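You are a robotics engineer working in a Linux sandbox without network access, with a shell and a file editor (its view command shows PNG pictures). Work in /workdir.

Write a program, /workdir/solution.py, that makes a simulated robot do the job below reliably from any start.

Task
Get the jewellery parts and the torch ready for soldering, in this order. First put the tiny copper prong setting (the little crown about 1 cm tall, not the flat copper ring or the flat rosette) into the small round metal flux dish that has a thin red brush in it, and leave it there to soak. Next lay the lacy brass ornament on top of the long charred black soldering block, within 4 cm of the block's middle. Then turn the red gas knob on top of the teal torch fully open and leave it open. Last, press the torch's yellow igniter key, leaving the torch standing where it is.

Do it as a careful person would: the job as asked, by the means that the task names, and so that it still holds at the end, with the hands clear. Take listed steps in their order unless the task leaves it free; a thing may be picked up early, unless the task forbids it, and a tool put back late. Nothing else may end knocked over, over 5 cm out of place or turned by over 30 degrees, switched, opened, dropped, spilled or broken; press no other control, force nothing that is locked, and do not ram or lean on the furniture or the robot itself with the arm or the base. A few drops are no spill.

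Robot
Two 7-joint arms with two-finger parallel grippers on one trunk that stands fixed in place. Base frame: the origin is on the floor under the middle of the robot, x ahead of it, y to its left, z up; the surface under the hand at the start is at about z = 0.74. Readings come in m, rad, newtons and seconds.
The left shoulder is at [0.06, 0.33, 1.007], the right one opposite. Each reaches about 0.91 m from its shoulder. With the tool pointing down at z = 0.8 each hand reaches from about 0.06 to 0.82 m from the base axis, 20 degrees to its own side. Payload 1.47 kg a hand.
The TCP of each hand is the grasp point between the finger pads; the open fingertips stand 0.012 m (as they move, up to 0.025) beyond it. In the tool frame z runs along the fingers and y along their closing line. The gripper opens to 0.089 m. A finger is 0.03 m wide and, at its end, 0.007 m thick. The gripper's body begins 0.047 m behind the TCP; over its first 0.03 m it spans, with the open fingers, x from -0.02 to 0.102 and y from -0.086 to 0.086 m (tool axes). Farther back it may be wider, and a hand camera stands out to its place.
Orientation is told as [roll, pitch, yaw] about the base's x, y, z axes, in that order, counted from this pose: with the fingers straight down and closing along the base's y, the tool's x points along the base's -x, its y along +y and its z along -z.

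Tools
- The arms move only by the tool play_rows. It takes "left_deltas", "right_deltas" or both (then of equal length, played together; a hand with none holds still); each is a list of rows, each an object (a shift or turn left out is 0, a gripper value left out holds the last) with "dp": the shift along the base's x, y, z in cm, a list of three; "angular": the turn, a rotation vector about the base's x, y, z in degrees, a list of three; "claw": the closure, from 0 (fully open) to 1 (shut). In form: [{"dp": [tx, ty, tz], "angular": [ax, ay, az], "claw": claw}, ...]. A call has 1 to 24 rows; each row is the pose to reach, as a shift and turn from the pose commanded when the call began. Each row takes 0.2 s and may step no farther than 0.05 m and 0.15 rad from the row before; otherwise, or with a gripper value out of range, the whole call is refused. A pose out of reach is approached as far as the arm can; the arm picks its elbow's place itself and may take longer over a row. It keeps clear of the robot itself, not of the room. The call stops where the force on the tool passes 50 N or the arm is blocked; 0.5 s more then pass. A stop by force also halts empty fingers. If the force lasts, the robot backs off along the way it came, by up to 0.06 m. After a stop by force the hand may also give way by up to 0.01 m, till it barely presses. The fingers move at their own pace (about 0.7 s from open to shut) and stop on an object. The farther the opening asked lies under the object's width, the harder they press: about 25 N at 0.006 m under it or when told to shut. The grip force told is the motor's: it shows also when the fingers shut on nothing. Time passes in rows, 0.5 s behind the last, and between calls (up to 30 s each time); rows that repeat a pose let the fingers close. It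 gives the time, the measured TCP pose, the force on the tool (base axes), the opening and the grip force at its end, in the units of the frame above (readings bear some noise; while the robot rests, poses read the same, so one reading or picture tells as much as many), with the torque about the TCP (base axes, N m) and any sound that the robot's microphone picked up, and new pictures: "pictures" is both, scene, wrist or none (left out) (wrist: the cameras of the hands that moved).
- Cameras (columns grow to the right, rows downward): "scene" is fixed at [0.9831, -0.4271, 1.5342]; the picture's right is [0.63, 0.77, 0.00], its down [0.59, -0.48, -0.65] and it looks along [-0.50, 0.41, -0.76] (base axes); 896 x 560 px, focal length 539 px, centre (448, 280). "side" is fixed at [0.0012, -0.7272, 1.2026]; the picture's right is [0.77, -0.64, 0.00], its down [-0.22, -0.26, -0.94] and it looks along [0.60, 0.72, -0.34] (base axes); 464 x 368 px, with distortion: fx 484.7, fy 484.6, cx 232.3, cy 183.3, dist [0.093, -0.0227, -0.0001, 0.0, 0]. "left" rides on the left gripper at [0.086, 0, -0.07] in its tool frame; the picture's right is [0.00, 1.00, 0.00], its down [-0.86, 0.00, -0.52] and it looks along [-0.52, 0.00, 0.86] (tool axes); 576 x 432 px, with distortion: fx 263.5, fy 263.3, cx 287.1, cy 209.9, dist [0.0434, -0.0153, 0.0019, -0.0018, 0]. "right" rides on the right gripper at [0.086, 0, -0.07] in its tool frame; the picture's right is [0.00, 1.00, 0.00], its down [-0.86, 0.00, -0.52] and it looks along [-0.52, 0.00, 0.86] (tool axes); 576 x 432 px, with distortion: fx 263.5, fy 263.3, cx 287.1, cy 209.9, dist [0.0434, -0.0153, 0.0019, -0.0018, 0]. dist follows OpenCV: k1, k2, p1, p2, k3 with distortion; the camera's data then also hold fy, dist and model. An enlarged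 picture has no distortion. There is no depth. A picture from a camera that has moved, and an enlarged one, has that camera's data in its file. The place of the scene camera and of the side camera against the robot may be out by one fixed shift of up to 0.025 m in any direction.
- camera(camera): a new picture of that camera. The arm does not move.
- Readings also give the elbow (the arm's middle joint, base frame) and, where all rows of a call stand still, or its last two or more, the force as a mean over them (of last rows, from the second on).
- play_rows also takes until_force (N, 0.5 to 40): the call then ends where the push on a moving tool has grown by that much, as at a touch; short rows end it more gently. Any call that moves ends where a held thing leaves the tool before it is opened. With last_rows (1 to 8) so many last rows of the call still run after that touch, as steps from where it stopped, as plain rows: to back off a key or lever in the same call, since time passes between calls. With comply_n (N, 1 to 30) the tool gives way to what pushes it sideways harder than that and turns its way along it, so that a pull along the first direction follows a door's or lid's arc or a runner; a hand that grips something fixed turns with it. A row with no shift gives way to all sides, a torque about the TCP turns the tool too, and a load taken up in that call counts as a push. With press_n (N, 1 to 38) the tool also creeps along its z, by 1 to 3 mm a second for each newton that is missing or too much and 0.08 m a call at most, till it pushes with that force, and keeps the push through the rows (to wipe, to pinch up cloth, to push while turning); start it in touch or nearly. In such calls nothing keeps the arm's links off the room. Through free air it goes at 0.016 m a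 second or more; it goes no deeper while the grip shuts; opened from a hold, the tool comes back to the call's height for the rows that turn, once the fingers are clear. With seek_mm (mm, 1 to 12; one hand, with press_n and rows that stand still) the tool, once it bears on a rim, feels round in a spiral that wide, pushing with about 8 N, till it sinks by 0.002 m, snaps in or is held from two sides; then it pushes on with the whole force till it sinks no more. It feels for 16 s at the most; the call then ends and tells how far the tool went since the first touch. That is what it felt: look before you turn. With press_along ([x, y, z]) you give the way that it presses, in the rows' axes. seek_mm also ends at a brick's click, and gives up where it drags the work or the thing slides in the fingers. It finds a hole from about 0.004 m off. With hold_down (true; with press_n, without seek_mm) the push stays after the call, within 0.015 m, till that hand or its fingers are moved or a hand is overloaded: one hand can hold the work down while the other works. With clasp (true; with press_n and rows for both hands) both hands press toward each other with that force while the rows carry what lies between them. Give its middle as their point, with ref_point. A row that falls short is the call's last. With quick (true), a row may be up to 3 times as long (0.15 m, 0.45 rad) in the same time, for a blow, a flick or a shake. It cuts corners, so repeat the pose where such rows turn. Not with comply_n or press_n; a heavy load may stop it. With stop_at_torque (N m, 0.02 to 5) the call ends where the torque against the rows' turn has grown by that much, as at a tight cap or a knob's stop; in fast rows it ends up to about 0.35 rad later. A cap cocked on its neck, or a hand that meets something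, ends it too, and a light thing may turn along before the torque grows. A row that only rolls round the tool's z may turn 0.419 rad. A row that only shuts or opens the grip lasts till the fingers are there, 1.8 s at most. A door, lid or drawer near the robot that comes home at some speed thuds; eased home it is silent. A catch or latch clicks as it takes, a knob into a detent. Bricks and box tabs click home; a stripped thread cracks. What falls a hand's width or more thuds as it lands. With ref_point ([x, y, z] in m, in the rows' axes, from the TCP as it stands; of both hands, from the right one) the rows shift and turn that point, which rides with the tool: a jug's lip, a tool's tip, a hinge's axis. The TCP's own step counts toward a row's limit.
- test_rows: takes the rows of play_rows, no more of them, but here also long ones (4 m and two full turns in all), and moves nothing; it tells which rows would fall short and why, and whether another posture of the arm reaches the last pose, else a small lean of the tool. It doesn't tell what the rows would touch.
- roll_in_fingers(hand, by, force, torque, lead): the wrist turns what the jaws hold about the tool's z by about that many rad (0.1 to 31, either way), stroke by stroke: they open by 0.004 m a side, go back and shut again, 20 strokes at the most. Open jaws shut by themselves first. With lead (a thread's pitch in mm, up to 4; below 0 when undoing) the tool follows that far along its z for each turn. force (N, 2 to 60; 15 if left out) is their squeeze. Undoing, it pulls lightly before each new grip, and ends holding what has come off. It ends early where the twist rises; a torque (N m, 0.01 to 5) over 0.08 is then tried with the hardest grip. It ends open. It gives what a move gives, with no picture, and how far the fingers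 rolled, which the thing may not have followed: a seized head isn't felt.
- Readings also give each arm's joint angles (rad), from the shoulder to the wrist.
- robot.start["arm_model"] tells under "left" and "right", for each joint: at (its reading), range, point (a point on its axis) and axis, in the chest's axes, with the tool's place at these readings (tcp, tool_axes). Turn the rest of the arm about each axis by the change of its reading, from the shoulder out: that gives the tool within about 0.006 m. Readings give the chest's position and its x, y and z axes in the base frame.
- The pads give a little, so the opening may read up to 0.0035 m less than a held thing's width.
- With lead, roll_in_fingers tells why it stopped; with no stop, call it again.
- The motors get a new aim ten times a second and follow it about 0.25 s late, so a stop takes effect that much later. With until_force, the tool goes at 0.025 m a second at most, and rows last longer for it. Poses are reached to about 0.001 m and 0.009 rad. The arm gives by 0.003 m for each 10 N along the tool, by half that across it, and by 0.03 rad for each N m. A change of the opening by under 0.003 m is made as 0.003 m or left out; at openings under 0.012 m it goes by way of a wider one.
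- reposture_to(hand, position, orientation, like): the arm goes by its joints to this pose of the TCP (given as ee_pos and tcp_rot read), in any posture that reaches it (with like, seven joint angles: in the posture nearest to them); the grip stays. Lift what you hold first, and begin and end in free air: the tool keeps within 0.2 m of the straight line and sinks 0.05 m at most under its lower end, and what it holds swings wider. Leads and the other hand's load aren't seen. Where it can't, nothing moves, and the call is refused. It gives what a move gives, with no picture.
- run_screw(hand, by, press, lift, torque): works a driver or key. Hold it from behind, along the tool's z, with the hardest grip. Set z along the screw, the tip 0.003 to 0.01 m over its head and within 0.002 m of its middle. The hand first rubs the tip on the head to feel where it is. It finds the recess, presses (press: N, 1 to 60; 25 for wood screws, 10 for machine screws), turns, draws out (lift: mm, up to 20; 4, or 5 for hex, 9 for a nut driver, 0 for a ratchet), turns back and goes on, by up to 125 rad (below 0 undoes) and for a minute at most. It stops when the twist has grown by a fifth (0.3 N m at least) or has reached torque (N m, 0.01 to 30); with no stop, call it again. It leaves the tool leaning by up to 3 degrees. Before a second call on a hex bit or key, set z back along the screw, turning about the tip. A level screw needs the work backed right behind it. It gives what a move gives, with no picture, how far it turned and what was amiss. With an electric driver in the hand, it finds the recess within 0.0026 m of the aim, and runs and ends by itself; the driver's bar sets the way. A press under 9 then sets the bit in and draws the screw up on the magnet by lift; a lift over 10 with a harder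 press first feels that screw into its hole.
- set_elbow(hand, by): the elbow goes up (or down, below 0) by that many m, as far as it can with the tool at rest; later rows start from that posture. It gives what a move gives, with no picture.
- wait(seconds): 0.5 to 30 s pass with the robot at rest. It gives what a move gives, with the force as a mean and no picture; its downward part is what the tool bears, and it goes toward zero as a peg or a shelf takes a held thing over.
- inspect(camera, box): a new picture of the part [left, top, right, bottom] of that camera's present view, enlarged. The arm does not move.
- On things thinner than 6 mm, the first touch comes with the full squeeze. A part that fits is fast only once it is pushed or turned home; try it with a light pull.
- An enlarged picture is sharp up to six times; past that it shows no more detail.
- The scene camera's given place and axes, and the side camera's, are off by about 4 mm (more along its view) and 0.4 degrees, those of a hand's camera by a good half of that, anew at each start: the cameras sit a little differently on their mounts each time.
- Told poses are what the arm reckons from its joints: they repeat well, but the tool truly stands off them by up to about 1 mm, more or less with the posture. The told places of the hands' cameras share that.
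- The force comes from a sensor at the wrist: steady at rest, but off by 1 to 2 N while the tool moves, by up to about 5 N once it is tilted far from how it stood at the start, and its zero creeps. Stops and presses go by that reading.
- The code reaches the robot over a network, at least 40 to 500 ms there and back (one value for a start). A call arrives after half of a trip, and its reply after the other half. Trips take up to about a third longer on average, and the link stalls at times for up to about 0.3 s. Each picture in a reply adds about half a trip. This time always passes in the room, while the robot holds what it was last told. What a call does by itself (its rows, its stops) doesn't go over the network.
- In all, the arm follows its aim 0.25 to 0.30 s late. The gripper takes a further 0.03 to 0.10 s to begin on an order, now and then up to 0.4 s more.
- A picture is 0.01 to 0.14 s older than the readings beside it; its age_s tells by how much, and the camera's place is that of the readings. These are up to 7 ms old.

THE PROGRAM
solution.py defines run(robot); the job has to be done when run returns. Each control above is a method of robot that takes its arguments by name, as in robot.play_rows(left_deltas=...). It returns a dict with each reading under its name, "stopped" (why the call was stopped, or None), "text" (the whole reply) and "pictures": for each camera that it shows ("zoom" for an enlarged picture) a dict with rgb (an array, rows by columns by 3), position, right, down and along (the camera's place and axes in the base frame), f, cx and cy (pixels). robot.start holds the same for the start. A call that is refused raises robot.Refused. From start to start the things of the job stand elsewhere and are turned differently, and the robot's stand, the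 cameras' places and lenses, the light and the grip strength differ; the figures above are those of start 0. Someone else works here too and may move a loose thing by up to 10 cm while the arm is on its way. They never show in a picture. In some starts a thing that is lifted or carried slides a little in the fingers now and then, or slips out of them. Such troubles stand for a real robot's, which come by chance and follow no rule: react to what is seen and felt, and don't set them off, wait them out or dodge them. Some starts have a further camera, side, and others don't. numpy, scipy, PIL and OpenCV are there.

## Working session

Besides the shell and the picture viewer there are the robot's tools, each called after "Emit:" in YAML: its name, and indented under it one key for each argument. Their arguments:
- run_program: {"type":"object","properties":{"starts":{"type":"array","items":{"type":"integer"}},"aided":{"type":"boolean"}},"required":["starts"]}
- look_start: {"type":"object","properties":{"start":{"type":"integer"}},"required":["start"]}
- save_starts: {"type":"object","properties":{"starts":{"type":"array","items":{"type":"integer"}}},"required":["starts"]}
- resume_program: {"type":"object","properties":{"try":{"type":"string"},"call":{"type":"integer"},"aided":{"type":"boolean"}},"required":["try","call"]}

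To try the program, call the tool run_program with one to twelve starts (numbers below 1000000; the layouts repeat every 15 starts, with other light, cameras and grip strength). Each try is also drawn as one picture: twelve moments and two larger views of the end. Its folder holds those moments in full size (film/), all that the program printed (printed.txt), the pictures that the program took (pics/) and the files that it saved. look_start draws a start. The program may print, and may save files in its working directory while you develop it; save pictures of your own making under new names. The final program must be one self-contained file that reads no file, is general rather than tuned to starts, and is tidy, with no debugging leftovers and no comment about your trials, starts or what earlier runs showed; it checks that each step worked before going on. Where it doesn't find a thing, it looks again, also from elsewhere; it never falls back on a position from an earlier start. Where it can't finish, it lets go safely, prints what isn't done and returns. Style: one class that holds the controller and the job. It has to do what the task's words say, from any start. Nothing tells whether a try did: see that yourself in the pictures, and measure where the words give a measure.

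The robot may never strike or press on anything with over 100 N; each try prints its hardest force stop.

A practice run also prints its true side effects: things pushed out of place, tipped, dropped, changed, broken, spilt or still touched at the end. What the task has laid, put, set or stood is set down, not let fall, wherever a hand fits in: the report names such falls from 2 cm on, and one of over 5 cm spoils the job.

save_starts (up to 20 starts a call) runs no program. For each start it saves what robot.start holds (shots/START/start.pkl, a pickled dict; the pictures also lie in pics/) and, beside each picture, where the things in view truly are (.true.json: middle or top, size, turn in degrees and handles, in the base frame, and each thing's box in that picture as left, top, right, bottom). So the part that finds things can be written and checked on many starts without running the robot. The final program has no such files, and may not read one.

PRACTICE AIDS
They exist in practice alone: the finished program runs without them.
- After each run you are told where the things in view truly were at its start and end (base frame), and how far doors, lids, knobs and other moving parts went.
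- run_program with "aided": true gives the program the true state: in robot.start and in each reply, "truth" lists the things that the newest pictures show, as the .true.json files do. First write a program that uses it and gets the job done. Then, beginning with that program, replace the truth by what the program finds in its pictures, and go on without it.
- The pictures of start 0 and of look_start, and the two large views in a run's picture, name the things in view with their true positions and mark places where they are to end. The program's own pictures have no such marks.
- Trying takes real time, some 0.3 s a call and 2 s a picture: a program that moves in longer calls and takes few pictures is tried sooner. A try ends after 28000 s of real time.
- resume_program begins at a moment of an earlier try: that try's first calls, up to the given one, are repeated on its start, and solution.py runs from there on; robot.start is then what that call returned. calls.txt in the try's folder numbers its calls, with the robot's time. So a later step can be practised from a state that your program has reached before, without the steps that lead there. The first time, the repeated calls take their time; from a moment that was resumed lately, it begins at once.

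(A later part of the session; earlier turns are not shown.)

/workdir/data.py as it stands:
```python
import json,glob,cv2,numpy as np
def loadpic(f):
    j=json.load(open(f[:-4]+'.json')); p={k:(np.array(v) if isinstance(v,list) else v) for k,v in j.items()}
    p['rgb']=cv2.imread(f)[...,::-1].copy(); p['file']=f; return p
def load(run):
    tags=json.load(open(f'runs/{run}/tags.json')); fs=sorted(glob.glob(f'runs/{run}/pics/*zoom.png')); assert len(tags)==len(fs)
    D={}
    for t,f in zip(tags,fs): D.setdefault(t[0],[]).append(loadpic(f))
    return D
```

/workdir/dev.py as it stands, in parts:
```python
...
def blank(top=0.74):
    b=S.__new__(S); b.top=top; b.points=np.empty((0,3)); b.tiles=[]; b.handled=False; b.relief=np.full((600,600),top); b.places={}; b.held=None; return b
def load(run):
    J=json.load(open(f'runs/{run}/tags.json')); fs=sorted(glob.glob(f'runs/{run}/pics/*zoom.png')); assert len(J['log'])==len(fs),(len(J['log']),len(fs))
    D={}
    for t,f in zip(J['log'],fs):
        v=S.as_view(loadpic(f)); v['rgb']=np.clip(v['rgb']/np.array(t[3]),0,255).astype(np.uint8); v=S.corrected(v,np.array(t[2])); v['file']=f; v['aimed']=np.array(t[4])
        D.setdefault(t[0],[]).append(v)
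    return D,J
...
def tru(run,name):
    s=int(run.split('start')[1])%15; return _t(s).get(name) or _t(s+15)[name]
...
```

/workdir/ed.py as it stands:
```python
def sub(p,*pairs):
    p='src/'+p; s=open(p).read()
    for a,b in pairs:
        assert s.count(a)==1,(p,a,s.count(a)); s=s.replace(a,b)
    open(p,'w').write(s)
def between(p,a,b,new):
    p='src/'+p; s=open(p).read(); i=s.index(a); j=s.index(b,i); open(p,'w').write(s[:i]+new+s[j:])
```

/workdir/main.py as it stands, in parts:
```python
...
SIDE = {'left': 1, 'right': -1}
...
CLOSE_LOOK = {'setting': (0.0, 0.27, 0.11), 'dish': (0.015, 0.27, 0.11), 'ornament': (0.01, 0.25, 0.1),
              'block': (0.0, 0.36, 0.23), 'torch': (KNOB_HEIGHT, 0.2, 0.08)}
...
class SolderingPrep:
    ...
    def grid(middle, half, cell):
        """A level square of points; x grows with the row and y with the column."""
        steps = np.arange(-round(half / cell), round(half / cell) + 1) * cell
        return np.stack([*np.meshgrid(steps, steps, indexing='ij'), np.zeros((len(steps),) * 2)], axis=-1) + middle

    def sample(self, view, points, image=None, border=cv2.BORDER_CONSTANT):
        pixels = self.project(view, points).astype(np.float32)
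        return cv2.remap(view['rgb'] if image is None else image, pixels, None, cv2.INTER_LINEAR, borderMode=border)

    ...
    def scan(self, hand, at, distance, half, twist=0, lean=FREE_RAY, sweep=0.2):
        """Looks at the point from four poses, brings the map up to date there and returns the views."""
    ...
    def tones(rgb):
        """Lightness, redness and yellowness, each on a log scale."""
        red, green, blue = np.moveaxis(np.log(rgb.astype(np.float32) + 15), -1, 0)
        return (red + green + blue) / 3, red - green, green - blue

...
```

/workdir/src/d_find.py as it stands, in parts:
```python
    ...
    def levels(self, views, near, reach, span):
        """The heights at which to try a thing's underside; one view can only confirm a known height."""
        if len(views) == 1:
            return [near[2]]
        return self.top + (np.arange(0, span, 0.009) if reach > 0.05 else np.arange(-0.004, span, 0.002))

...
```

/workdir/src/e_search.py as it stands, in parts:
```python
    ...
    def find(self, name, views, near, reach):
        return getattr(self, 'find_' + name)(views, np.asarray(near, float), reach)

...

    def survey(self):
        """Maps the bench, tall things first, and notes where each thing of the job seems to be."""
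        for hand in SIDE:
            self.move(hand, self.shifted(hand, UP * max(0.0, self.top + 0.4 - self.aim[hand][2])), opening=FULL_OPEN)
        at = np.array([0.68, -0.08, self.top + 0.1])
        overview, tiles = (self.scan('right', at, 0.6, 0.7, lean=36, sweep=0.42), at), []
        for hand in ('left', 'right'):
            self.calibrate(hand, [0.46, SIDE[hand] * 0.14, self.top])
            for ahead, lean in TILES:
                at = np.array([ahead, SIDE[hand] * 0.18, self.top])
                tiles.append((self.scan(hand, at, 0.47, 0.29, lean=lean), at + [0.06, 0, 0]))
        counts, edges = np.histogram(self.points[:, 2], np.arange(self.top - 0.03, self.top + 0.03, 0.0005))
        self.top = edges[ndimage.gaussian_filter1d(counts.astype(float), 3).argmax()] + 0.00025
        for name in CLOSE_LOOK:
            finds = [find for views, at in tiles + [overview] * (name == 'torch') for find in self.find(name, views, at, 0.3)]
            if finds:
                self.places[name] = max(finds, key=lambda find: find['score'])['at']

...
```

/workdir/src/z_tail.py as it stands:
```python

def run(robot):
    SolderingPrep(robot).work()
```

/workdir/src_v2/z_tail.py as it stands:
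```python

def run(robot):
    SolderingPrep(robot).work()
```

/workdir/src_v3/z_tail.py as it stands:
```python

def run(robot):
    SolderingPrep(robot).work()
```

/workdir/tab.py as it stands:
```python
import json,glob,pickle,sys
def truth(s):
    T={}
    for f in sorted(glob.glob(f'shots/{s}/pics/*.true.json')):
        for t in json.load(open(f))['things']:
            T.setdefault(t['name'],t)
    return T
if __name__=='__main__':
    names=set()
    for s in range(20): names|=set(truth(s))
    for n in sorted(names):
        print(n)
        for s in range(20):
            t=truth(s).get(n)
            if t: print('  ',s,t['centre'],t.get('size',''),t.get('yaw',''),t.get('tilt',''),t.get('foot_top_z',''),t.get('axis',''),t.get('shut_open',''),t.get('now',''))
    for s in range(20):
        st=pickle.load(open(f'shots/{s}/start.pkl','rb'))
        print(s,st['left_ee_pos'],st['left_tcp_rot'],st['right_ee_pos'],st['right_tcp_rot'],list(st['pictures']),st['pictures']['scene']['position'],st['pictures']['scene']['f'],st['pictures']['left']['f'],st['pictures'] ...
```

```bash
cd /workdir; cat src/f_job.py; cat dev.py
```

```text
    # ---------------------------------------------------------------- handling

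    def yaws(self, hand, at, yaw, step):
        """The yaws, whole steps from this one, that the wrist takes with ease."""
        least = self.least_twist(hand, at)
        return SIDE[hand] * (least + np.arange((SIDE[hand] * yaw - least) % step, 200, step))

    def crowding(self, hand, pose, narrowest, widest, obstacles):
        """How badly the hand, its fingers moving between two openings, would crowd the obstacles at a pose."""
        x, y, z = ((obstacles - pose[:3]) @ self.axes(hand, pose)).T
        lack = np.zeros(len(obstacles))
        for back, front, near, far, end, room in self.hand_boxes(narrowest, widest):
            gap = np.max([back - x, x - front, near - np.abs(y), np.abs(y) - far, z - end], axis=0)
            lack = np.maximum(lack, 1 - gap / room)
        return 16 * (lack ** 3).sum()

    def obstacles(self, at, lowest, spared=0.0):
        """The map round a point as columns down to a height, without what stands within a radius of it."""
        peaks = self.peaks(0.002, lowest)
        apart = np.linalg.norm(peaks[:, :2] - at[:2], axis=1)
        harmless = np.interp(apart, [0.07, 0.08, 0.15, 0.25, 0.26], [0, 0.012, 0.012, 0.08, 9])
        peaks = peaks[(apart >= spared) & (peaks[:, 2] > lowest + harmless)]
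        columns = np.vstack([peaks[k % 4::4] - 0.012 * k * UP for k in range(1, 28)])
        return np.vstack([peaks, columns[columns[:, 2] > lowest]])

    def pose_at(self, hand, tips, yaw, opening, pitch=0):
        """The pose that has the middle of the fingertips at a point, raised so that no corner is lower than that."""
        tool = self.axes(hand, np.array([*tips + 0.02 * UP, yaw, pitch]))
        lift = np.abs(tool[2, :2]) @ [0.015, opening / 2]
        return np.array([*tips - self.tip(opening) * tool[:, 2] + lift * UP, yaw, pitch])

    def hover(self, hand, pose, over, opening=None):
        height = max(pose[2] + over, *self.clear_heights(hand, [pose], opening))
        return self.travel(hand, [*pose[:2], height, *pose[3:]], opening)

    def approach(self, hand, pose, opening, thing):
        """Comes to just over a pose; tells whether the thing has stayed in its place meanwhile."""
        return (self.hover(hand, pose, 0.075, opening) and self.in_place(hand, thing)
                and self.move(hand, pose + [0, 0, 0.035, 0, 0], step=0.005, until_force=4)
                and self.in_place(hand, thing))

    def lower(self, hand, pose, beyond):
        """Comes down by feel to a pose and at most this far past it; returns how far over the pose it ended."""
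        for _ in range(2):
            if self.aim[hand][2] > pose[2] + 0.016:
                self.move(hand, pose + [0, 0, 0.014, 0, 0], step=0.005, until_force=4)
            self.move(hand, pose - [0, 0, beyond, 0, 0], step=0.002, until_force=3)
            if self.aim[hand][2] < pose[2] + 0.005 or (self.held and not self.holding()):
                break
        return self.aim[hand][2] - pose[2]

    def rise(self, hand, by=0.04):
        self.move(hand, self.shifted(hand, by * UP), step=0.015)

    def holding(self):
        """Tells whether the thing is still in the fingers; a lost one will be looked for under the hand."""
        if self.held and self.width(self.held['hand']) < 2 * SQUEEZE:
            self.places[self.held['name']] = np.array([*self.aim[self.held['hand']][:2], self.top])
            self.held = None
        return bool(self.held)

    def plan_grasp(self, hand, thing, failed):
        """The roomiest way to take a thing, away from poses that have failed: cost, pose, width gripped, opening."""
        at, axis, grip, options = thing['at'], thing['turn'][:, 2], GRIPS[thing['name']], []
        around = self.points[np.linalg.norm(self.points[:, :2] - at[:2], axis=1) < 0.06, 2]
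        ground = max(at[2], np.percentile(around, 30) if len(around) else self.top)
        obstacles = self.obstacles(at, ground + 0.006, grip['radius'])
        yaws, raises = self.yaws(hand, at, thing['yaw'], grip['step']), (0,) if abs(axis[2]) > 0.9 else (0, 6, 12)
        for pitch, offsets in OFFSETS.items():
            for yaw, offset, higher, room in itertools.product(yaws, offsets, raises, FINGER_ROOMS):
                tips = at + offset / 1000 * self.heading(yaw) + (grip['tips'] + higher / 1000) * UP
                skew = abs(self.axes(hand, np.array([*tips + 0.02 * UP, yaw, pitch]))[:, 1] @ axis)
                width = grip['width'] * np.sqrt(1 - skew ** 2) + grip['height'] * skew
                pose = self.pose_at(hand, tips, yaw, width, pitch)
                tried = sum((np.abs(pose - bad) < [0.02, 0.02, 1, 20, 10]).all() for bad in failed)
                solid, loose = (self.crowding(hand, pose, width, width + room, points)
                                for points in (obstacles, thing['avoid']))
                cost = (solid + 800 * np.tanh(loose / 200) + 150 * (room < FINGER_ROOMS[0]) + 2000 * tried
                        + offset ** 2 + offset ** 4 / 70 + 8 * higher ** 2 + 3000 * skew + 25 * abs(pitch)
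                        + 0.1 * abs(SIDE[hand] * yaw - 60))
                options.append((cost, pose, width, width + room))
            if min(option[0] for option in options) < 600:
                break
        return min(options, key=lambda option: option[0])

    def pick(self, thing, pose, width, opening):
        """Takes a thing of this width at this pose and lifts it; tells whether it is in the fingers."""
        hand = thing['hand']
        self.take_turn(hand)
        # The setting is so low that the fingertips feel for the bench beside it.
        beyond, slack = (0.012, 0.009) if thing['name'] == 'setting' else (0.0, 0.005)
        if self.approach(hand, pose, opening, thing) and self.lower(hand, pose, beyond) < slack:
            if self.now['stopped']:
                self.rise(hand, 0.0025)
            self.handled = True
            if 2 * SQUEEZE < self.grip(hand, SQUEEZE) < width + 0.007:
                self.held = {'name': thing['name'], 'hand': hand, 'from': self.aim[hand].copy(),
                             'body': (thing['body'] - self.aim[hand][:3]) @ self.tool[hand],
                             'turn': self.tool[hand].T @ thing['turn'], 'level': thing['at'][2]}
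                self.rise(hand, 0.025)
                return self.holding()
            self.grip(hand, opening)
        self.rise(hand, 0.05)
        return False

    def spots_in_dish(self, hand, dish):
        """Spots for the held setting, costed by how high the wall or the brush would keep the hand."""
        # A setting taken from the bench tells its height better than the look at the dish does.
        sink = self.held['level'] - dish['at'][2]
        sink *= abs(sink) < 0.009
        floor = dish['at'] + (DISH_FLOOR + sink) * UP
        wall = [floor + radius * self.heading(yaw) + 1.3 * (radius - 0.022) * UP
                for radius in np.arange(0.023, 0.033, 0.001) for yaw in range(0, 360, 5)]
        inside = np.vstack([wall, dish['brush'] + (0.0015 + sink) * UP])
        for at, yaw in itertools.product(self.grid(floor, 0.009, 0.0015).reshape(-1, 3), self.yaws(hand, floor, 0, 10)):
            x, y, z = ((inside - at) @ self.upright(yaw)).T
            under_fingers = (np.abs(x + self.held['body'][0, 0]) < 0.0165) & (np.abs(np.abs(y) - 0.01) < 0.006)
            under_setting = np.maximum(np.abs(x), np.abs(y)) < 0.008
            kept_up = -min(z[under_fingers].min(initial=0) + 0.0025, 2 * z[under_setting].min(initial=0))
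            yield np.array([*at, yaw, self.held['from'][4]]), 100000 * kept_up

    def spots_on_block(self, hand, block):
        """Spots for the held ornament, cheapest where it is level and its leaves, or its tilt, lie along the block."""
        across = self.heading(block['yaw'] + 90)
        for yaw, pitch in itertools.product(self.yaws(hand, block['at'], 0, 7.5), OFFSETS):
            spot = np.array([*block['at'], yaw, pitch])
            leaves, _, axis = (self.axes(hand, spot + [0, 0, 0.025, 0, 0]) @ self.held['turn']).T
            tilt = np.arctan2(np.hypot(*axis[:2]), abs(axis[2]))
            yield spot, 3000 * tilt + 1000 * abs(leaves @ across) + 2000 * abs(axis @ across)

    def plan_release(self, place):
        """The pose at which the held thing stands where it belongs."""
        hand, options = self.held['hand'], []
        if place['name'] == 'dish':
            spots, obstacles = self.spots_in_dish(hand, place), self.obstacles(place['at'], place['at'][2] + 0.02, 0.04)
        else:
            spots, obstacles = self.spots_on_block(hand, place), self.obstacles(place['at'], place['at'][2] + 0.012)
        for spot, cost in sorted(spots, key=lambda spot: spot[1]):
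            if options and cost > min(option[0] for option in options):
                break
            body = self.held['body'] @ self.axes(hand, spot + [0, 0, 0.025, 0, 0]).T
            pose = spot - [*body[:, :2].mean(axis=0), body[:, 2].min(), 0, 0]
            cost += self.crowding(hand, pose, self.width(hand), self.width(hand) + 0.006, obstacles)
            options.append((cost + 0.1 * abs(pose[3] - self.aim[hand][3]), pose))
        return min(options, key=lambda option: option[0])[1]

    def release(self):
        hand, self.held = self.held['hand'], None
        self.rise(hand, 0.0015)
        self.grip(hand, self.width(hand) + 0.006)
        self.rise(hand, 0.05)

    def put(self, place):
        """Sets the held thing down by feel; tells whether it went where it belongs."""
        name, hand = self.held['name'], self.held['hand']
        for _ in range(4):
            pose = self.plan_release(place)
            arrived = self.hover(hand, pose, 0.04)
            if not self.holding():
                return False
            if arrived and (place['name'] == 'block' or self.in_place(hand, place)):
                over = self.lower(hand, pose, GRIPS[name]['slack'])
                if not self.holding():
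                    return False
                if self.now['stopped'] and over < GRIPS[name]['slack']:
                    under = self.aim[hand][:3] + self.held['body'] @ self.tool[hand].T
                    self.places[name] = np.array([*under[:, :2].mean(axis=0), under[:, 2].min()])
                    self.release()
                    return True
                self.rise(hand, 0.06)
            place = self.locate(place['name'], hand)
            if not self.holding():
                return False
        raise RuntimeError(f'the {name} could not be set down on the {place["name"]}')

    def transfer(self, name, goal, within, heights):
        """Takes a thing to its goal until a fresh look shows it near the goal's middle and at the right height."""
        failed, set_down = [], False
        hand = self.hand_for(*[self.places.get(key, np.array([0.5, 0, 0])) for key in (name, goal)])
        for _ in range(12):
            # The two arms reckon a little differently, so each one does fine work from its own measurements.
            thing = self.locate(name, None if set_down else hand)
            place = self.locate(goal, thing['hand'] if goal == 'dish' else None)
            *aside, over = thing['at'] - place['at']
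            if set_down and np.hypot(*aside) < within and heights[0] < over < heights[1]:
                return
            plans = {}
            for side in SIDE:
                stretch = max(self.stretch(side, thing['at']), self.stretch(side, place['at']))
                cost, *grasp = self.plan_grasp(side, thing, failed)
                plans[side] = (cost + 300 * (side != thing['hand']) + 1e6 * max(0.0, stretch - 0.78), *grasp)
            hand, set_down = min(plans, key=lambda side: plans[side][0]), False
            if hand == thing['hand']:
                picked = self.pick(thing, *plans[hand][1:])
                failed += [plans[hand][1]] * (not picked and self.doubted is not thing)
                set_down = picked and self.put(place)
        raise RuntimeError(f'the {name} did not get to the {goal}')

    # ---------------------------------------------------------------- the job

    def soak_setting(self):
        self.transfer('setting', 'dish', 0.026, (0.005, 0.03))

    def lay_ornament(self):
        self.transfer('ornament', 'block', 0.026, (-0.009, 0.009))

    def centre_on_knob(self, torch):
        """Brings the hand to just over the knob, with room to turn it; returns the pose at its top, or None."""
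        hand, top, options = torch['hand'], torch['at'] + KNOB_TOP * UP, []
        obstacles, roll = self.obstacles(top, top[2] + 0.012, 0.03), np.array([0, 0, 0, KNOB_TRAVEL + KNOB_SPARE, 0])
        for yaw in self.yaws(hand, top, 0, 15) - roll[3] * (hand == 'right'):
            pose = self.pose_at(hand, top, yaw, 0.0)
            crowding = sum(self.crowding(hand, pose + part * roll - [0, 0, 0.01, 0, 0], KNOB_WIDTH, KNOB_OPENING, obstacles)
                           for part in np.linspace(0, 1, 9))
            options.append((crowding + abs(yaw), pose))
        pose = min(options, key=lambda option: option[0])[1]
        if not self.approach(hand, pose + roll, KNOB_OPENING, torch):
            return None
        rolled = self.glance(hand, torch)
        if not self.move(hand, self.aim[hand] - roll):
            return None
        straight = self.glance(hand, torch)
        if rolled is not None and straight is not None:
            # The camera's own error turns with the hand, so two looks from different rolls tell what it is.
            spin = np.exp(1j * np.radians(roll[3]))
            true = (complex(*rolled[:2]) - spin * complex(*straight[:2])) / (1 - spin)
            pose[:2] += np.clip([true.real, true.imag] - top[:2], -0.004, 0.004)
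        return pose

    def straddle_knob(self, torch):
        """Brings the open fingers down beside the knob and tells whether they got there."""
        hand, pose = torch['hand'], self.centre_on_knob(torch)
        if pose is None:
            return False
        # The pictures don't tell the knob's height well enough, so the shut fingertips feel for its top.
        self.grip(hand, 0.0)
        over = self.lower(hand, pose, 0.012)
        if not self.now['stopped'] or over > 0.012:
            return False
        self.knob_top = torch['at'][2] + KNOB_TOP + over
        self.rise(hand, 0.004)
        self.grip(hand, KNOB_OPENING)
        return self.lower(hand, pose + [0, 0, over - 0.011, 0, 0], 0.0) < 0.003

    def turn_knob(self, torch, turn):
        """Turns the knob by so many degrees and tells whether it did."""
        hand, strokes, fine = torch['hand'], int(turn // 32) + 1, self.straddle_knob(torch)
        # The torch stands loose; short strokes, each with a new grip, drag it along least.
        for _ in range(strokes):
            if fine:
                fine = (abs(self.grip(hand, KNOB_WIDTH - 0.006) - KNOB_WIDTH) < 0.003
                        and self.move(hand, self.aim[hand] + [0, 0, 0, turn / strokes, 0]))
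                self.grip(hand, KNOB_OPENING)
        self.rise(hand, 0.05)
        return fine

    def open_gas(self):
        """Turns the knob until its ridge shows it at the stop."""
        allowed = 0.5
        for _ in range(6):
            self.torch = self.locate('torch')
            lacking = KNOB_TRAVEL - max(0.0, self.torch['open'])
            if lacking < allowed:
                return
            # A short turn with some to spare is sure to meet the stop, so a rougher reading will do after it.
            if self.turn_knob(self.torch, lacking + KNOB_SPARE) and lacking < 20:
                allowed = KNOB_DOUBT
        raise RuntimeError('the gas knob did not open fully')

    def pinch_key(self, torch):
        """Presses the key with one finger while the other backs the torch's head; tells whether it clicked."""
        hand, inward = torch['hand'], -self.heading(torch['yaw'])
        top = self.knob_top or torch['at'][2] + KNOB_TOP
        middle = np.array([*torch['at'][:2], top - 0.028]) - 0.004 * inward
        obstacles, options = self.obstacles(middle, middle[2] - 0.04, 0.075), []
        for yaw in SIDE[hand] * np.arange((SIDE[hand] * (torch['yaw'] + 90) - 40) % 180 + 40, 300, 180):
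            tool = self.upright(yaw, 50)
            pose = np.array([*middle - 0.025 * tool[:, 0] + 0.002 * tool[:, 2], yaw, 50])
            stretch = np.linalg.norm(pose[:3] - 0.25 * tool[:, 2] - SHOULDER * [1, SIDE[hand], 1])
            options.append((self.crowding(hand, pose, 0.048, 0.072, obstacles) + 1000 * stretch, pose))
        pose = min(options, key=lambda option: option[0])[1]
        before = pose - [*0.07 * self.upright(*pose[3:])[:, 2], 0, 0]
        above = np.array([*before[:2], before[2] + 0.04, pose[3], 0])
        above[2] = max(above[2], *self.clear_heights(hand, np.linspace(above, before, 5), 0.072))
        clicked = False
        if self.travel(hand, above, 0.072) and self.move(hand, above + [0, 0, 0, 0, 50], before):
            if self.in_place(hand, torch) and self.move(hand, pose, step=0.005, until_force=4):
                self.grip(hand, 0.056)
                self.play(hand, [self.shifted(hand, 0.0025 * inward)] * 5, 0.042)
                clicked = 'click' in self.now['text'] or 0.044 < self.width(hand) < 0.049
                self.play(hand, [pose] * 4, 0.072)
            self.move(hand, before, step=0.015)
        self.move(hand, [*above[:4], self.aim[hand][4]], above)
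        return clicked

    def light_torch(self):
        """Presses the key until it has clicked with the knob still at its stop."""
        for _ in range(4):
            clicked, self.torch = self.pinch_key(self.torch), self.locate('torch')
            if self.torch['open'] < KNOB_TRAVEL - KNOB_DOUBT:
                self.open_gas()
            elif clicked:
                return
        raise RuntimeError('the igniter key did not click')

    def clear_hands(self):
        """Sets back whatever is still held, and takes both hands away from the bench."""
        if self.holding():
            hand = self.held['hand']
            self.hover(hand, self.held['from'], 0.04)
            self.lower(hand, self.held['from'], 0.04)
            if self.holding():
                self.release()
        for hand in sorted(SIDE, key=lambda hand: self.aim[hand][2]):
            self.park(hand)

    def work(self):
        steps = [('look over the bench', self.survey),
                 ('put the prong setting into the flux dish', self.soak_setting),
                 ('lay the ornament on the soldering block', self.lay_ornament),
                 ('open the gas knob', self.open_gas),
                 ('press the igniter key', self.light_torch)]
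        for done, (_, step) in enumerate(steps):
            try:
                step()
            except (RuntimeError, self.robot.Refused) as trouble:
                print(f'Stopped because {trouble}. Not done:', '; '.join(name for name, _ in steps[done:]))
                break
        try:
            self.clear_hands()
        except self.robot.Refused as trouble:
            print(f'Stopped because {trouble}. Not done: take the hands back')

import json,glob,cv2,numpy as np,importlib,sys,os,pickle,time
from data import loadpic
from mont import mont
def build():
    src=''.join(open(f).read() for f in sorted(glob.glob('src/[a-f]_*.py'))+['src/z_tail.py']); open('main.py','w').write(src); return src
build()
import main
S=main.SolderingPrep
def blank(top=0.74):
    b=S.__new__(S); b.top=top; b.points=np.empty((0,3)); b.tiles=[]; b.handled=False; b.relief=np.full((600,600),top); b.places={}; b.held=None; return b
def load(run):
    J=json.load(open(f'runs/{run}/tags.json')); fs=sorted(glob.glob(f'runs/{run}/pics/*zoom.png')); assert len(J['log'])==len(fs),(len(J['log']),len(fs))
    D={}
    for t,f in zip(J['log'],fs):
        v=S.as_view(loadpic(f)); v['rgb']=np.clip(v['rgb']/np.array(t[3]),0,255).astype(np.uint8); v=S.corrected(v,np.array(t[2])); v['file']=f; v['aimed']=np.array(t[4])
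        D.setdefault(t[0],[]).append(v)
    return D,J
def hmap(P,top,box=(0.2,1.0,-0.5,0.5),cell=0.002,hi=0.1):
    n=(round((box[1]-box[0])/cell),round((box[3]-box[2])/cell)); H=np.full(n,-1.)
    i=((P[:,0]-box[0])/cell).astype(int); j=((P[:,1]-box[2])/cell).astype(int); k=(i>=0)&(i<n[0])&(j>=0)&(j<n[1])
    np.maximum.at(H,(i[k],j[k]),P[k,2]-top)
    im=cv2.applyColorMap((np.sqrt(np.clip((H+0.003)/hi,0,1))*255).astype(np.uint8),cv2.COLORMAP_TURBO); im[H==-1]=0; im[H>0.2]=255
    return im
RUNS=['009_start16']+['010_start%d'%s for s in(19,21,22,23,25,29)]
from tab import truth as _t
def tru(run,name):
    s=int(run.split('start')[1])%15; return _t(s).get(name) or _t(s+15)[name]
def surveyed(run):
    D,J=load(run); b=blank()
    for t in D:
        if t.startswith('survey'):
            b.update_map(D[t],min(.74+(0.42 if t=='survey0' else 0.2),D[t][0]['at'][2]-.1))
            if t!='survey0': b.tiles.append(D[t])
    b.top=J['top']; return b,D
def state(run,upto):
    """map as it stood after the scan tagged upto"""
    D,J=load(run); b=blank(); b.top=J['top']
    for t in D:
        if len(D[t])==4:
            b.update_map(D[t],min(b.top+(0.42 if t=='survey0' else 0.2),D[t][0]['at'][2]-.1))
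            if not t.startswith('survey'): b.places={'x':0}
        if t==upto: break
    return b,D
def cached(run,name,k=0):
    f=f'/tmp/cache_{run}_{name}{k}.pkl'
    if not os.path.exists(f):
        D,J=load(run); T=[t for t in D if t.startswith(name)]; b,D=state(run,T[k]); pickle.dump((b.__dict__,D[T[k]]),open(f,'wb'))
    d,V=pickle.load(open(f,'rb')); b=blank(); b.__dict__.update(d); return b,V
```

```bash
cd /workdir; sed -n 44,66p src/d_find.py; cat > /tmp/e.py <<'EOF'
import sys; sys.path.insert(0,'/workdir')
from ed import *
sub('e_search.py',
("""    def survey(self):""","""    def bench_level(self, hand):
        \"\"\"The height at which most of the map's points on this hand's side lie.\"\"\"
        heights = self.points[SIDE[hand] * self.points[:, 1] > 0.1, 2]
        counts, edges = np.histogram(heights, np.arange(self.top - 0.03, self.top + 0.03, 0.0005))
        return edges[ndimage.gaussian_filter1d(counts.astype(float), 3).argmax()] + 0.00025

    def survey(self):"""),
("""        overview, tiles = (self.scan('right', at, 0.6, 0.7, lean=36, sweep=0.42), at), []
        for hand in ('left', 'right'):""","""        overview, tiles, levels = (self.scan('right', at, 0.6, 0.7, lean=36, sweep=0.42), at), [], {}
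        for hand in SIDE:"""),
("""        counts, edges = np.histogram(self.points[:, 2], np.arange(self.top - 0.03, self.top + 0.03, 0.0005))
        self.top = edges[ndimage.gaussian_filter1d(counts.astype(float), 3).argmax()] + 0.00025
        for name in CLOSE_LOOK:
            finds = [find for views, at in tiles + [overview] * (name == 'torch') for find in self.find(name, views, at, 0.3)]
""","""            levels[hand] = self.bench_level(hand)
        # Each camera misjudges heights by a little; from here on both are made to agree.
        self.top = np.mean(list(levels.values()))
        for hand in SIDE:
            self.fix[hand][:3] += (levels[hand] - self.top) * self.mount[hand]['axes'][:, 2]
        for name in CLOSE_LOOK:
            looks = tiles + [overview] * (name == 'torch')
            finds = [find for views, at in looks for find in self.find(name, views, at, 0.3)]
"""))
EOF
python3 /tmp/e.py; sed -n 10,42p src/e_search.py; for s in 59 66 67; do cat runs/025_start$s/printed.txt | tail -12; done; ls runs | tail -30
```

```text
        return self.top + (np.arange(0, span, 0.009) if reach > 0.05 else np.arange(-0.004, span, 0.002))

    def best_places(self, views, near, reach, rise, span, rate, least):
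        """Rates the views as flattened onto levels that lie rise over the underside, and returns the peaks."""
        cell = 0.001 if reach > 0.05 else 0.0005
        plane, levels, scores = self.grid([*near[:2], rise], reach + 0.04, cell), self.levels(views, near, reach, span), []
        for level in levels:
            total, count = 0, 0
            for view in views:
                seen = self.sample(view, plane + level * UP, np.ones(view['rgb'].shape[:2], np.float32))
                flat = self.sample(view, plane + level * UP, border=cv2.BORDER_REPLICATE)
                total, count = total + seen * rate(flat, cell), count + seen
            scores.append(total / np.maximum(count, min(2, len(views))))
        best = np.max(scores, axis=0)
        peaks = (best > least) & (best == ndimage.maximum_filter(best, int(0.05 / cell)))
        peaks &= np.abs(plane - near)[..., :2].max(axis=2) <= reach
        finds = [{'score': score, 'at': np.array([*at[:2], levels[level]])}
                 for score, at, level in zip(best[peaks], plane[peaks], np.argmax(scores, axis=0)[peaks])]
        return sorted(finds, key=lambda find: -find['score'])

    def find_dish(self, views, near, reach):
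        """A bright rim round an olive lining, with a red brush across it."""
        def rate(flat, cell):
        return min(SIDE, key=lambda hand: max(self.stretch(hand, at) for at in places))

    def bench_level(self, hand):
        """The height at which most of the map's points on this hand's side lie."""
        heights = self.points[SIDE[hand] * self.points[:, 1] > 0.1, 2]
        counts, edges = np.histogram(heights, np.arange(self.top - 0.03, self.top + 0.03, 0.0005))
        return edges[ndimage.gaussian_filter1d(counts.astype(float), 3).argmax()] + 0.00025

    def survey(self):
        """Maps the bench, tall things first, and notes where each thing of the job seems to be."""
        for hand in SIDE:
            self.move(hand, self.shifted(hand, UP * max(0.0, self.top + 0.4 - self.aim[hand][2])), opening=FULL_OPEN)
        at = np.array([0.68, -0.08, self.top + 0.1])
        overview, tiles, levels = (self.scan('right', at, 0.6, 0.7, lean=36, sweep=0.42), at), [], {}
        for hand in SIDE:
            self.calibrate(hand, [0.46, SIDE[hand] * 0.14, self.top])
            for ahead, lean in TILES:
                at = np.array([ahead, SIDE[hand] * 0.18, self.top])
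                tiles.append((self.scan(hand, at, 0.47, 0.29, lean=lean), at + [0.06, 0, 0]))
            levels[hand] = self.bench_level(hand)
        # Each camera misjudges heights by a little; from here on both are made to agree.
        self.top = np.mean(list(levels.values()))
        for hand in SIDE:
            self.fix[hand][:3] += (levels[hand] - self.top) * self.mount[hand]['axes'][:, 2]
        for name in CLOSE_LOOK:
            looks = tiles + [overview] * (name == 'torch')
            finds = [find for views, at in looks for find in self.find(name, views, at, 0.3)]
            if finds:
                self.places[name] = max(finds, key=lambda find: find['score'])['at']

    def guesses(self, name):
        """Places worth a close look: the last known one, then finds round it, then finds all over the bench."""
        known, looks = self.places.get(name), []
  188 c102 L setting l 0.75 [0.3841 0.0123 0.7527] 60
  213 c120 L ornament r 0.96 [ 0.7535 -0.302   0.7367] -102
  233 c130 plan r 780 [-49. -15.] w0.049+11
  254 c137 lower [  0.752  -0.3     0.773 -49.355 -15.   ] over -0.0005  F 0.2
  255 c138 grip 0.003 -> 0.0491
  271 c143 lower [  0.487   0.176   0.807 -30.    -15.   ] over -0.0010 touch F 0.3
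  296 c156 L ornament l 0.99 [0.4905 0.1745 0.7707] -80
  321 c174 L torch r 0.82 [ 0.6175 -0.01    0.7427] 179 open=2
  347 c187 knob [   0.6185   -0.0095    0.9216 -111.    ] True
  380 c208 L torch r 0.90 [ 0.617  -0.0095  0.7427] -176 open=120
  396 c214 ['heard: click'] w 0.0476
  411 c225 L torch r 0.85 [ 0.618  -0.0095  0.7427] -175 open=120
  222 c149 plan r 545 [-49. -15.] w0.049+11
  238 c156 lower [  0.703  -0.249   0.774 -48.597 -15.   ] over -0.0002  F -0.7
  239 c157 grip 0.003 -> 0.0493
  253 c162 lower [  0.434   0.228   0.81  -30.    -15.   ] over -0.0020 touch F -0.5
  272 c175 L ornament l 0.98 [0.4367 0.2272 0.7722] -82
  286 c191 L torch l 0.89 [0.5695 0.04   0.7422] 179 open=1
  310 c204 knob [0.5716 0.0398 0.9221 0.    ] True
  340 c225 L torch l 0.96 [0.5725 0.0385 0.7402] -168 open=114
  364 c238 knob [0.5746 0.038  0.9218 0.    ] True
  374 c250 L torch l 0.96 [0.572  0.037  0.7422] -163 open=120
  389 c256 ['heard: click'] w 0.0477
  404 c267 L torch l 0.91 [0.573  0.0375 0.7422] -163 open=120
  227 c137 lower [  0.705  -0.255   0.772 -48.381 -15.   ] over -0.0000  F 0.3
  228 c138 grip 0.003 -> 0.0488
  243 c143 lower [  0.437   0.223   0.812 -30.    -15.   ] over -0.0056 touch F 0.8
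  263 c156 L ornament l 0.98 [0.4343 0.2266 0.7737] -78
  279 c172 L torch l 0.92 [0.569  0.0395 0.7437] 179 open=1
  287 c176 NOT THERE torch hovertorch67
  287 c176 knob [  0.5691   0.0395   0.9711 126.    ] False
  298 c185 L torch l 0.96 [0.57   0.0395 0.7417] 179 open=1
  324 c196 knob [0.5698 0.0397 0.9216 0.    ] True
  354 c217 L torch l 0.97 [0.5695 0.0395 0.7437] -176 open=121
  369 c222 ['heard: click'] w 0.0479
  384 c233 L torch l 0.89 [0.5715 0.0395 0.7437] -175 open=121
016_start46
016_start47
016_start48
016_start49
016_start50
017_start50
018_start47
019_start47
020_start51
020_start52
020_start60
020_start62
020_start65
021_start51
021_start53
021_start54
021_start55
021_start56
022_start55
023_start55
024_start57
024_start58
024_start59
024_start61
024_start63
024_start64
025_start59
025_start66
025_start67
025_start68
```

```bash
cd /workdir; cat > t8.py <<'EOF'
from dev import *
ims=[]
for run in ['025_start59','025_start66','025_start67']:
    D,J=load(run); b=blank(J['top'])
    print(run,[ (t,len(D[t])) for t in D if 'torch' in t])
    tr=tru(run,'torch') if False else None
    for t in D:
        if t.startswith('hovertorch'):
            for v in D[t]:
                at=v['aimed']-main.KNOB_HEIGHT*main.UP
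                f=b.find('torch',[v],at,0.015)
                ray=v['aimed']-v['at']
                print(t,'slope %.2f'%(np.hypot(*ray[:2])/abs(ray[2])),'dir %.0f'%np.degrees(np.arctan2(ray[1],ray[0])),at.round(4),[( (1000*(x['at']-at)).round(1),round(float(x['score']),2)) for x in f])
                pl=b.grid(v['aimed'],0.03,0.0002); im=b.sample(v,pl).copy(); cv2.circle(im,(150,150),55,(0,255,0),1); cv2.putText(im,run[-2:]+t[10:],(3,14),0,0.5,(255,255,0),1); ims.append(im)
n=6
while len(ims)%n: ims.append(np.zeros_like(ims[0]))
cv2.imwrite('v/a.png',np.vstack([np.hstack(ims[i:i+n]) for i in range(0,len(ims),n)])[...,::-1])
EOF
python3 t8.py
```

```text
025_start59 [('torch62', 4), ('hovertorch66', 1), ('hovertorch67', 3), ('torch70', 4), ('hovertorch74', 1), ('torch75', 4)]
hovertorch66 slope 0.49 dir 14 [ 0.6175 -0.01    0.7427] [(array([-0.5,  0. ,  0. ]), 0.83)]
hovertorch67 slope 0.64 dir 14 [ 0.6175 -0.01    0.7427] [(array([-0.5,  0. ,  0. ]), 0.9)]
hovertorch67 slope 0.64 dir 14 [ 0.6175 -0.01    0.7427] [(array([-0.5,  0. ,  0. ]), 0.9)]
hovertorch67 slope 0.63 dir -112 [ 0.6175 -0.01    0.7427] [(array([1.5, 2. , 0. ]), 0.91)]
hovertorch74 slope 0.62 dir 91 [ 0.617  -0.0095  0.7427] [(array([ 0.5, -2. ,  0. ]), 0.89)]
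025_start66 [('torch70', 4), ('hovertorch74', 1), ('hovertorch75', 3), ('torch78', 4), ('hovertorch82', 1), ('hovertorch83', 3), ('torch86', 4), ('hovertorch90', 1), ('torch91', 4)]
hovertorch74 slope 0.48 dir 126 [0.5695 0.04   0.7422] [(array([ 3. , -2.5,  0. ]), 0.9)]
hovertorch75 slope 0.63 dir 126 [0.5695 0.04   0.7422] [(array([ 3.5, -3. ,  0. ]), 0.84)]
hovertorch75 slope 0.63 dir 126 [0.5695 0.04   0.7422] [(array([ 3.5, -3. ,  0. ]), 0.85)]
hovertorch75 slope 0.63 dir 1 [0.5695 0.04   0.7422] [(array([-1.,  0.,  0.]), 0.87)]
hovertorch82 slope 0.48 dir 126 [0.5725 0.0385 0.7402] [(array([ 1.5, -1. ,  0. ]), 0.91)]
hovertorch83 slope 0.62 dir 125 [0.5725 0.0385 0.7402] [(array([ 2.5, -2. ,  0. ]), 0.83)]
hovertorch83 slope 0.62 dir 125 [0.5725 0.0385 0.7402] [(array([ 2.5, -2. ,  0. ]), 0.82)]
hovertorch83 slope 0.63 dir -0 [0.5725 0.0385 0.7402] [(array([0.5, 0. , 0. ]), 0.86)]
hovertorch90 slope 0.62 dir -70 [0.572  0.037  0.7422] [(array([1., 2., 0.]), 0.8)]
025_start67 [('torch62', 4), ('hovertorch66', 1), ('hovertorch67', 1), ('torch68', 4), ('hovertorch72', 2), ('torch74', 4), ('torch78', 4)]
hovertorch66 slope 0.49 dir 126 [0.569  0.0395 0.7437] [(array([ 3.5, -2. ,  0. ]), 0.9)]
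hovertorch67 slope 0.63 dir 126 [0.569  0.0395 0.7437] []
hovertorch72 slope 0.64 dir 126 [0.57   0.0395 0.7417] []
hovertorch72 slope 0.63 dir -0 [0.57   0.0395 0.7417] [(array([0., 0., 0.]), 0.86)]
```

View /workdir/v/a.png

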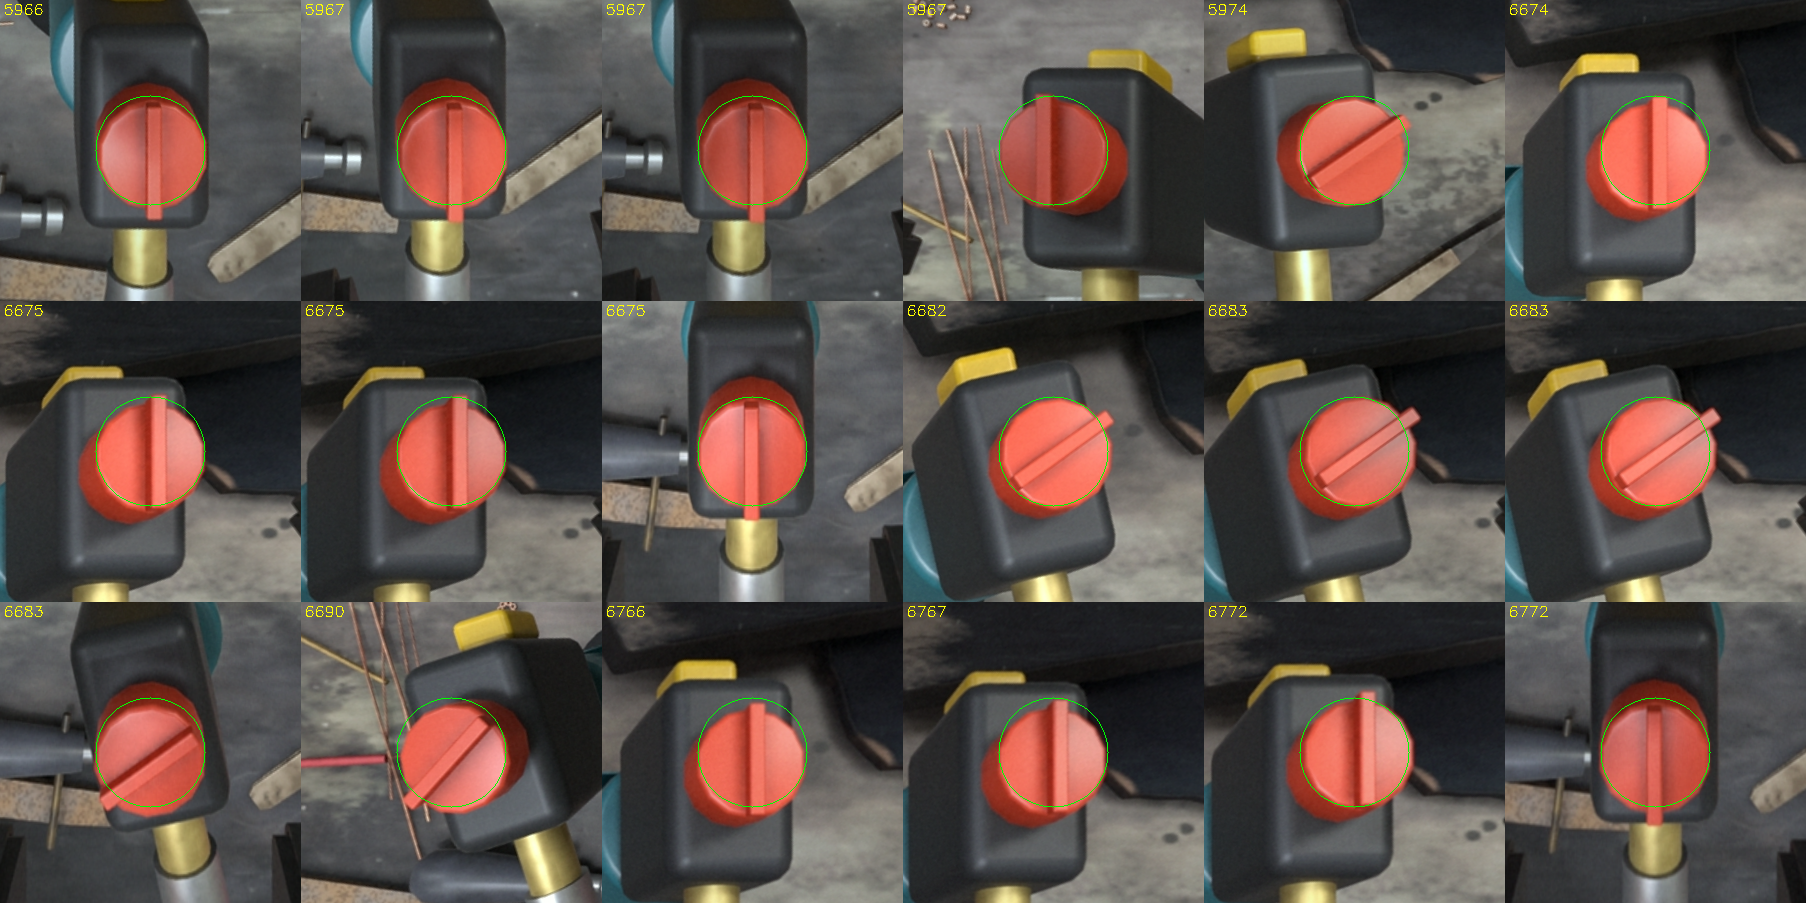

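```bash
cd /workdir; cat > t8.py <<'EOF'
from dev import *
from scipy import ndimage
for run in ['025_start59','025_start66','025_start67']:
    D,J=load(run); b=blank(J['top'])
    for t in D:
        if t.startswith('hovertorch') and len(D[t])>=2:
            cs=[]
            for v in D[t][-2:]:
                pl=b.grid(v['aimed'],0.022,0.0003)
                red=np.clip((b.tones(b.sample(v,pl))[1]-0.3)/0.15,0,1)*(np.linalg.norm(pl-v['aimed'],axis=2)<0.02)
                c=(pl[...,:2]*red[...,None]).sum((0,1))/red.sum(); cs.append(complex(*c))
                print('   ',(1000*(c-v['aimed'][:2])).round(1),'area',round(red.sum()*0.09))
            spin=np.exp(1j*np.radians(126)); tr=(cs[0]-spin*cs[1])/(1-spin)
            print(run,t,v['aimed'].round(4),np.round(tr,4))
    import glob; print(glob.glob(f'runs/{run}/*'))
EOF
python3 t8.py; python3 - <<'EOF'
import sys; sys.path.insert(0,'/workdir')
import os; os.chdir('/workdir')
from tab import truth
for s in (14,6,7): 
    t=truth(s); print(s,{k:v for k,v in t.items() if 'torch' in k or 'knob' in k})
EOF
```

```text
    [-0.9 -0.1] area 480
    [1.4 2. ] area 468
025_start59 hovertorch67 [ 0.6175 -0.01    0.9057] (0.6183-0.0096j)
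['runs/025_start59/film', 'runs/025_start59/calls.txt', 'runs/025_start59/solution.py', 'runs/025_start59/printed.txt', 'runs/025_start59/tags.json', 'runs/025_start59/pics', 'runs/025_start59/film.png']
    [ 2.5 -1.8] area 462
    [-1.5 -0.1] area 480
025_start66 hovertorch75 [0.5695 0.04   0.9052] (0.5704+0.04j)
    [ 1.5 -0.6] area 476
    [-0.4 -0.2] area 498
025_start66 hovertorch83 [0.5725 0.0385 0.9032] (0.5731+0.0386j)
['runs/025_start66/film', 'runs/025_start66/calls.txt', 'runs/025_start66/solution.py', 'runs/025_start66/printed.txt', 'runs/025_start66/tags.json', 'runs/025_start66/pics', 'runs/025_start66/film.png']
    [ 1.9 -1.3] area 451
    [-0.9 -0.1] area 496
025_start67 hovertorch72 [0.57   0.0395 0.9047] (0.5708+0.0395j)
['runs/025_start67/film', 'runs/025_start67/calls.txt', 'runs/025_start67/solution.py', 'runs/025_start67/printed.txt', 'runs/025_start67/tags.json', 'runs/025_start67/pics', 'runs/025_start67/film.png']
14 {'torch gas knob': {'name': 'torch gas knob', 'centre': [0.62, -0.01, 0.901], 'handles': [[0.62, -0.01, 0.902]], 'moves': 'turns', 'axis': [0.0, 0.0, 1.0], 'pivot': [0.62, -0.01, 0.896], 'now': 0.0, 'shut_open': [0.0, 120.0]}, 'torch igniter key': {'name': 'torch igniter key', 'centre': [0.593, -0.01, 0.871], 'handles': [[0.589, -0.01, 0.871]], 'moves': 'slides', 'axis': [1.0, 0.0, 0.0], 'now': -0.0, 'shut_open': [0.0, 0.005]}}
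6 {'torch gas knob': {'name': 'torch gas knob', 'centre': [0.57, 0.04, 0.901], 'handles': [[0.57, 0.04, 0.902]], 'moves': 'turns', 'axis': [0.0, 0.0, 1.0], 'pivot': [0.57, 0.04, 0.896], 'now': 0.0, 'shut_open': [0.0, 120.0]}, 'torch igniter key': {'name': 'torch igniter key', 'centre': [0.543, 0.04, 0.871], 'handles': [[0.539, 0.04, 0.871]], 'moves': 'slides', 'axis': [1.0, 0.0, 0.0], 'now': -0.0, 'shut_open': [0.0, 0.005], 'box': [152, 242, 170, 254]}, 'butane torch': {'name': 'butane torch', 'centre': [0.585, 0.04, 0.818], 'size': [0.072, 0.098, 0.156], 'yaw': -90.0, 'tilt': 0, 'foot_top_z': [0.74, 0.896], 'box': [144, 194, 220, 280]}}
7 {'torch gas knob': {'name': 'torch gas knob', 'centre': [0.57, 0.04, 0.901], 'handles': [[0.57, 0.04, 0.902]], 'moves': 'turns', 'axis': [0.0, 0.0, 1.0], 'pivot': [0.57, 0.04, 0.896], 'now': 0.0, 'shut_open': [0.0, 120.0], 'box': [184, 266, 206, 289]}, 'torch igniter key': {'name': 'torch igniter key', 'centre': [0.543, 0.04, 0.871], 'handles': [[0.539, 0.04, 0.871]], 'moves': 'slides', 'axis': [1.0, 0.0, 0.0], 'now': -0.0, 'shut_open': [0.0, 0.005], 'box': [190, 233, 207, 248]}, 'butane torch': {'name': 'butane torch', 'centre': [0.585, 0.04, 0.818], 'size': [0.072, 0.098, 0.156], 'yaw': -90.0, 'tilt': 0, 'foot_top_z': [0.74, 0.896], 'box': [181, 186, 247, 307]}}
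```

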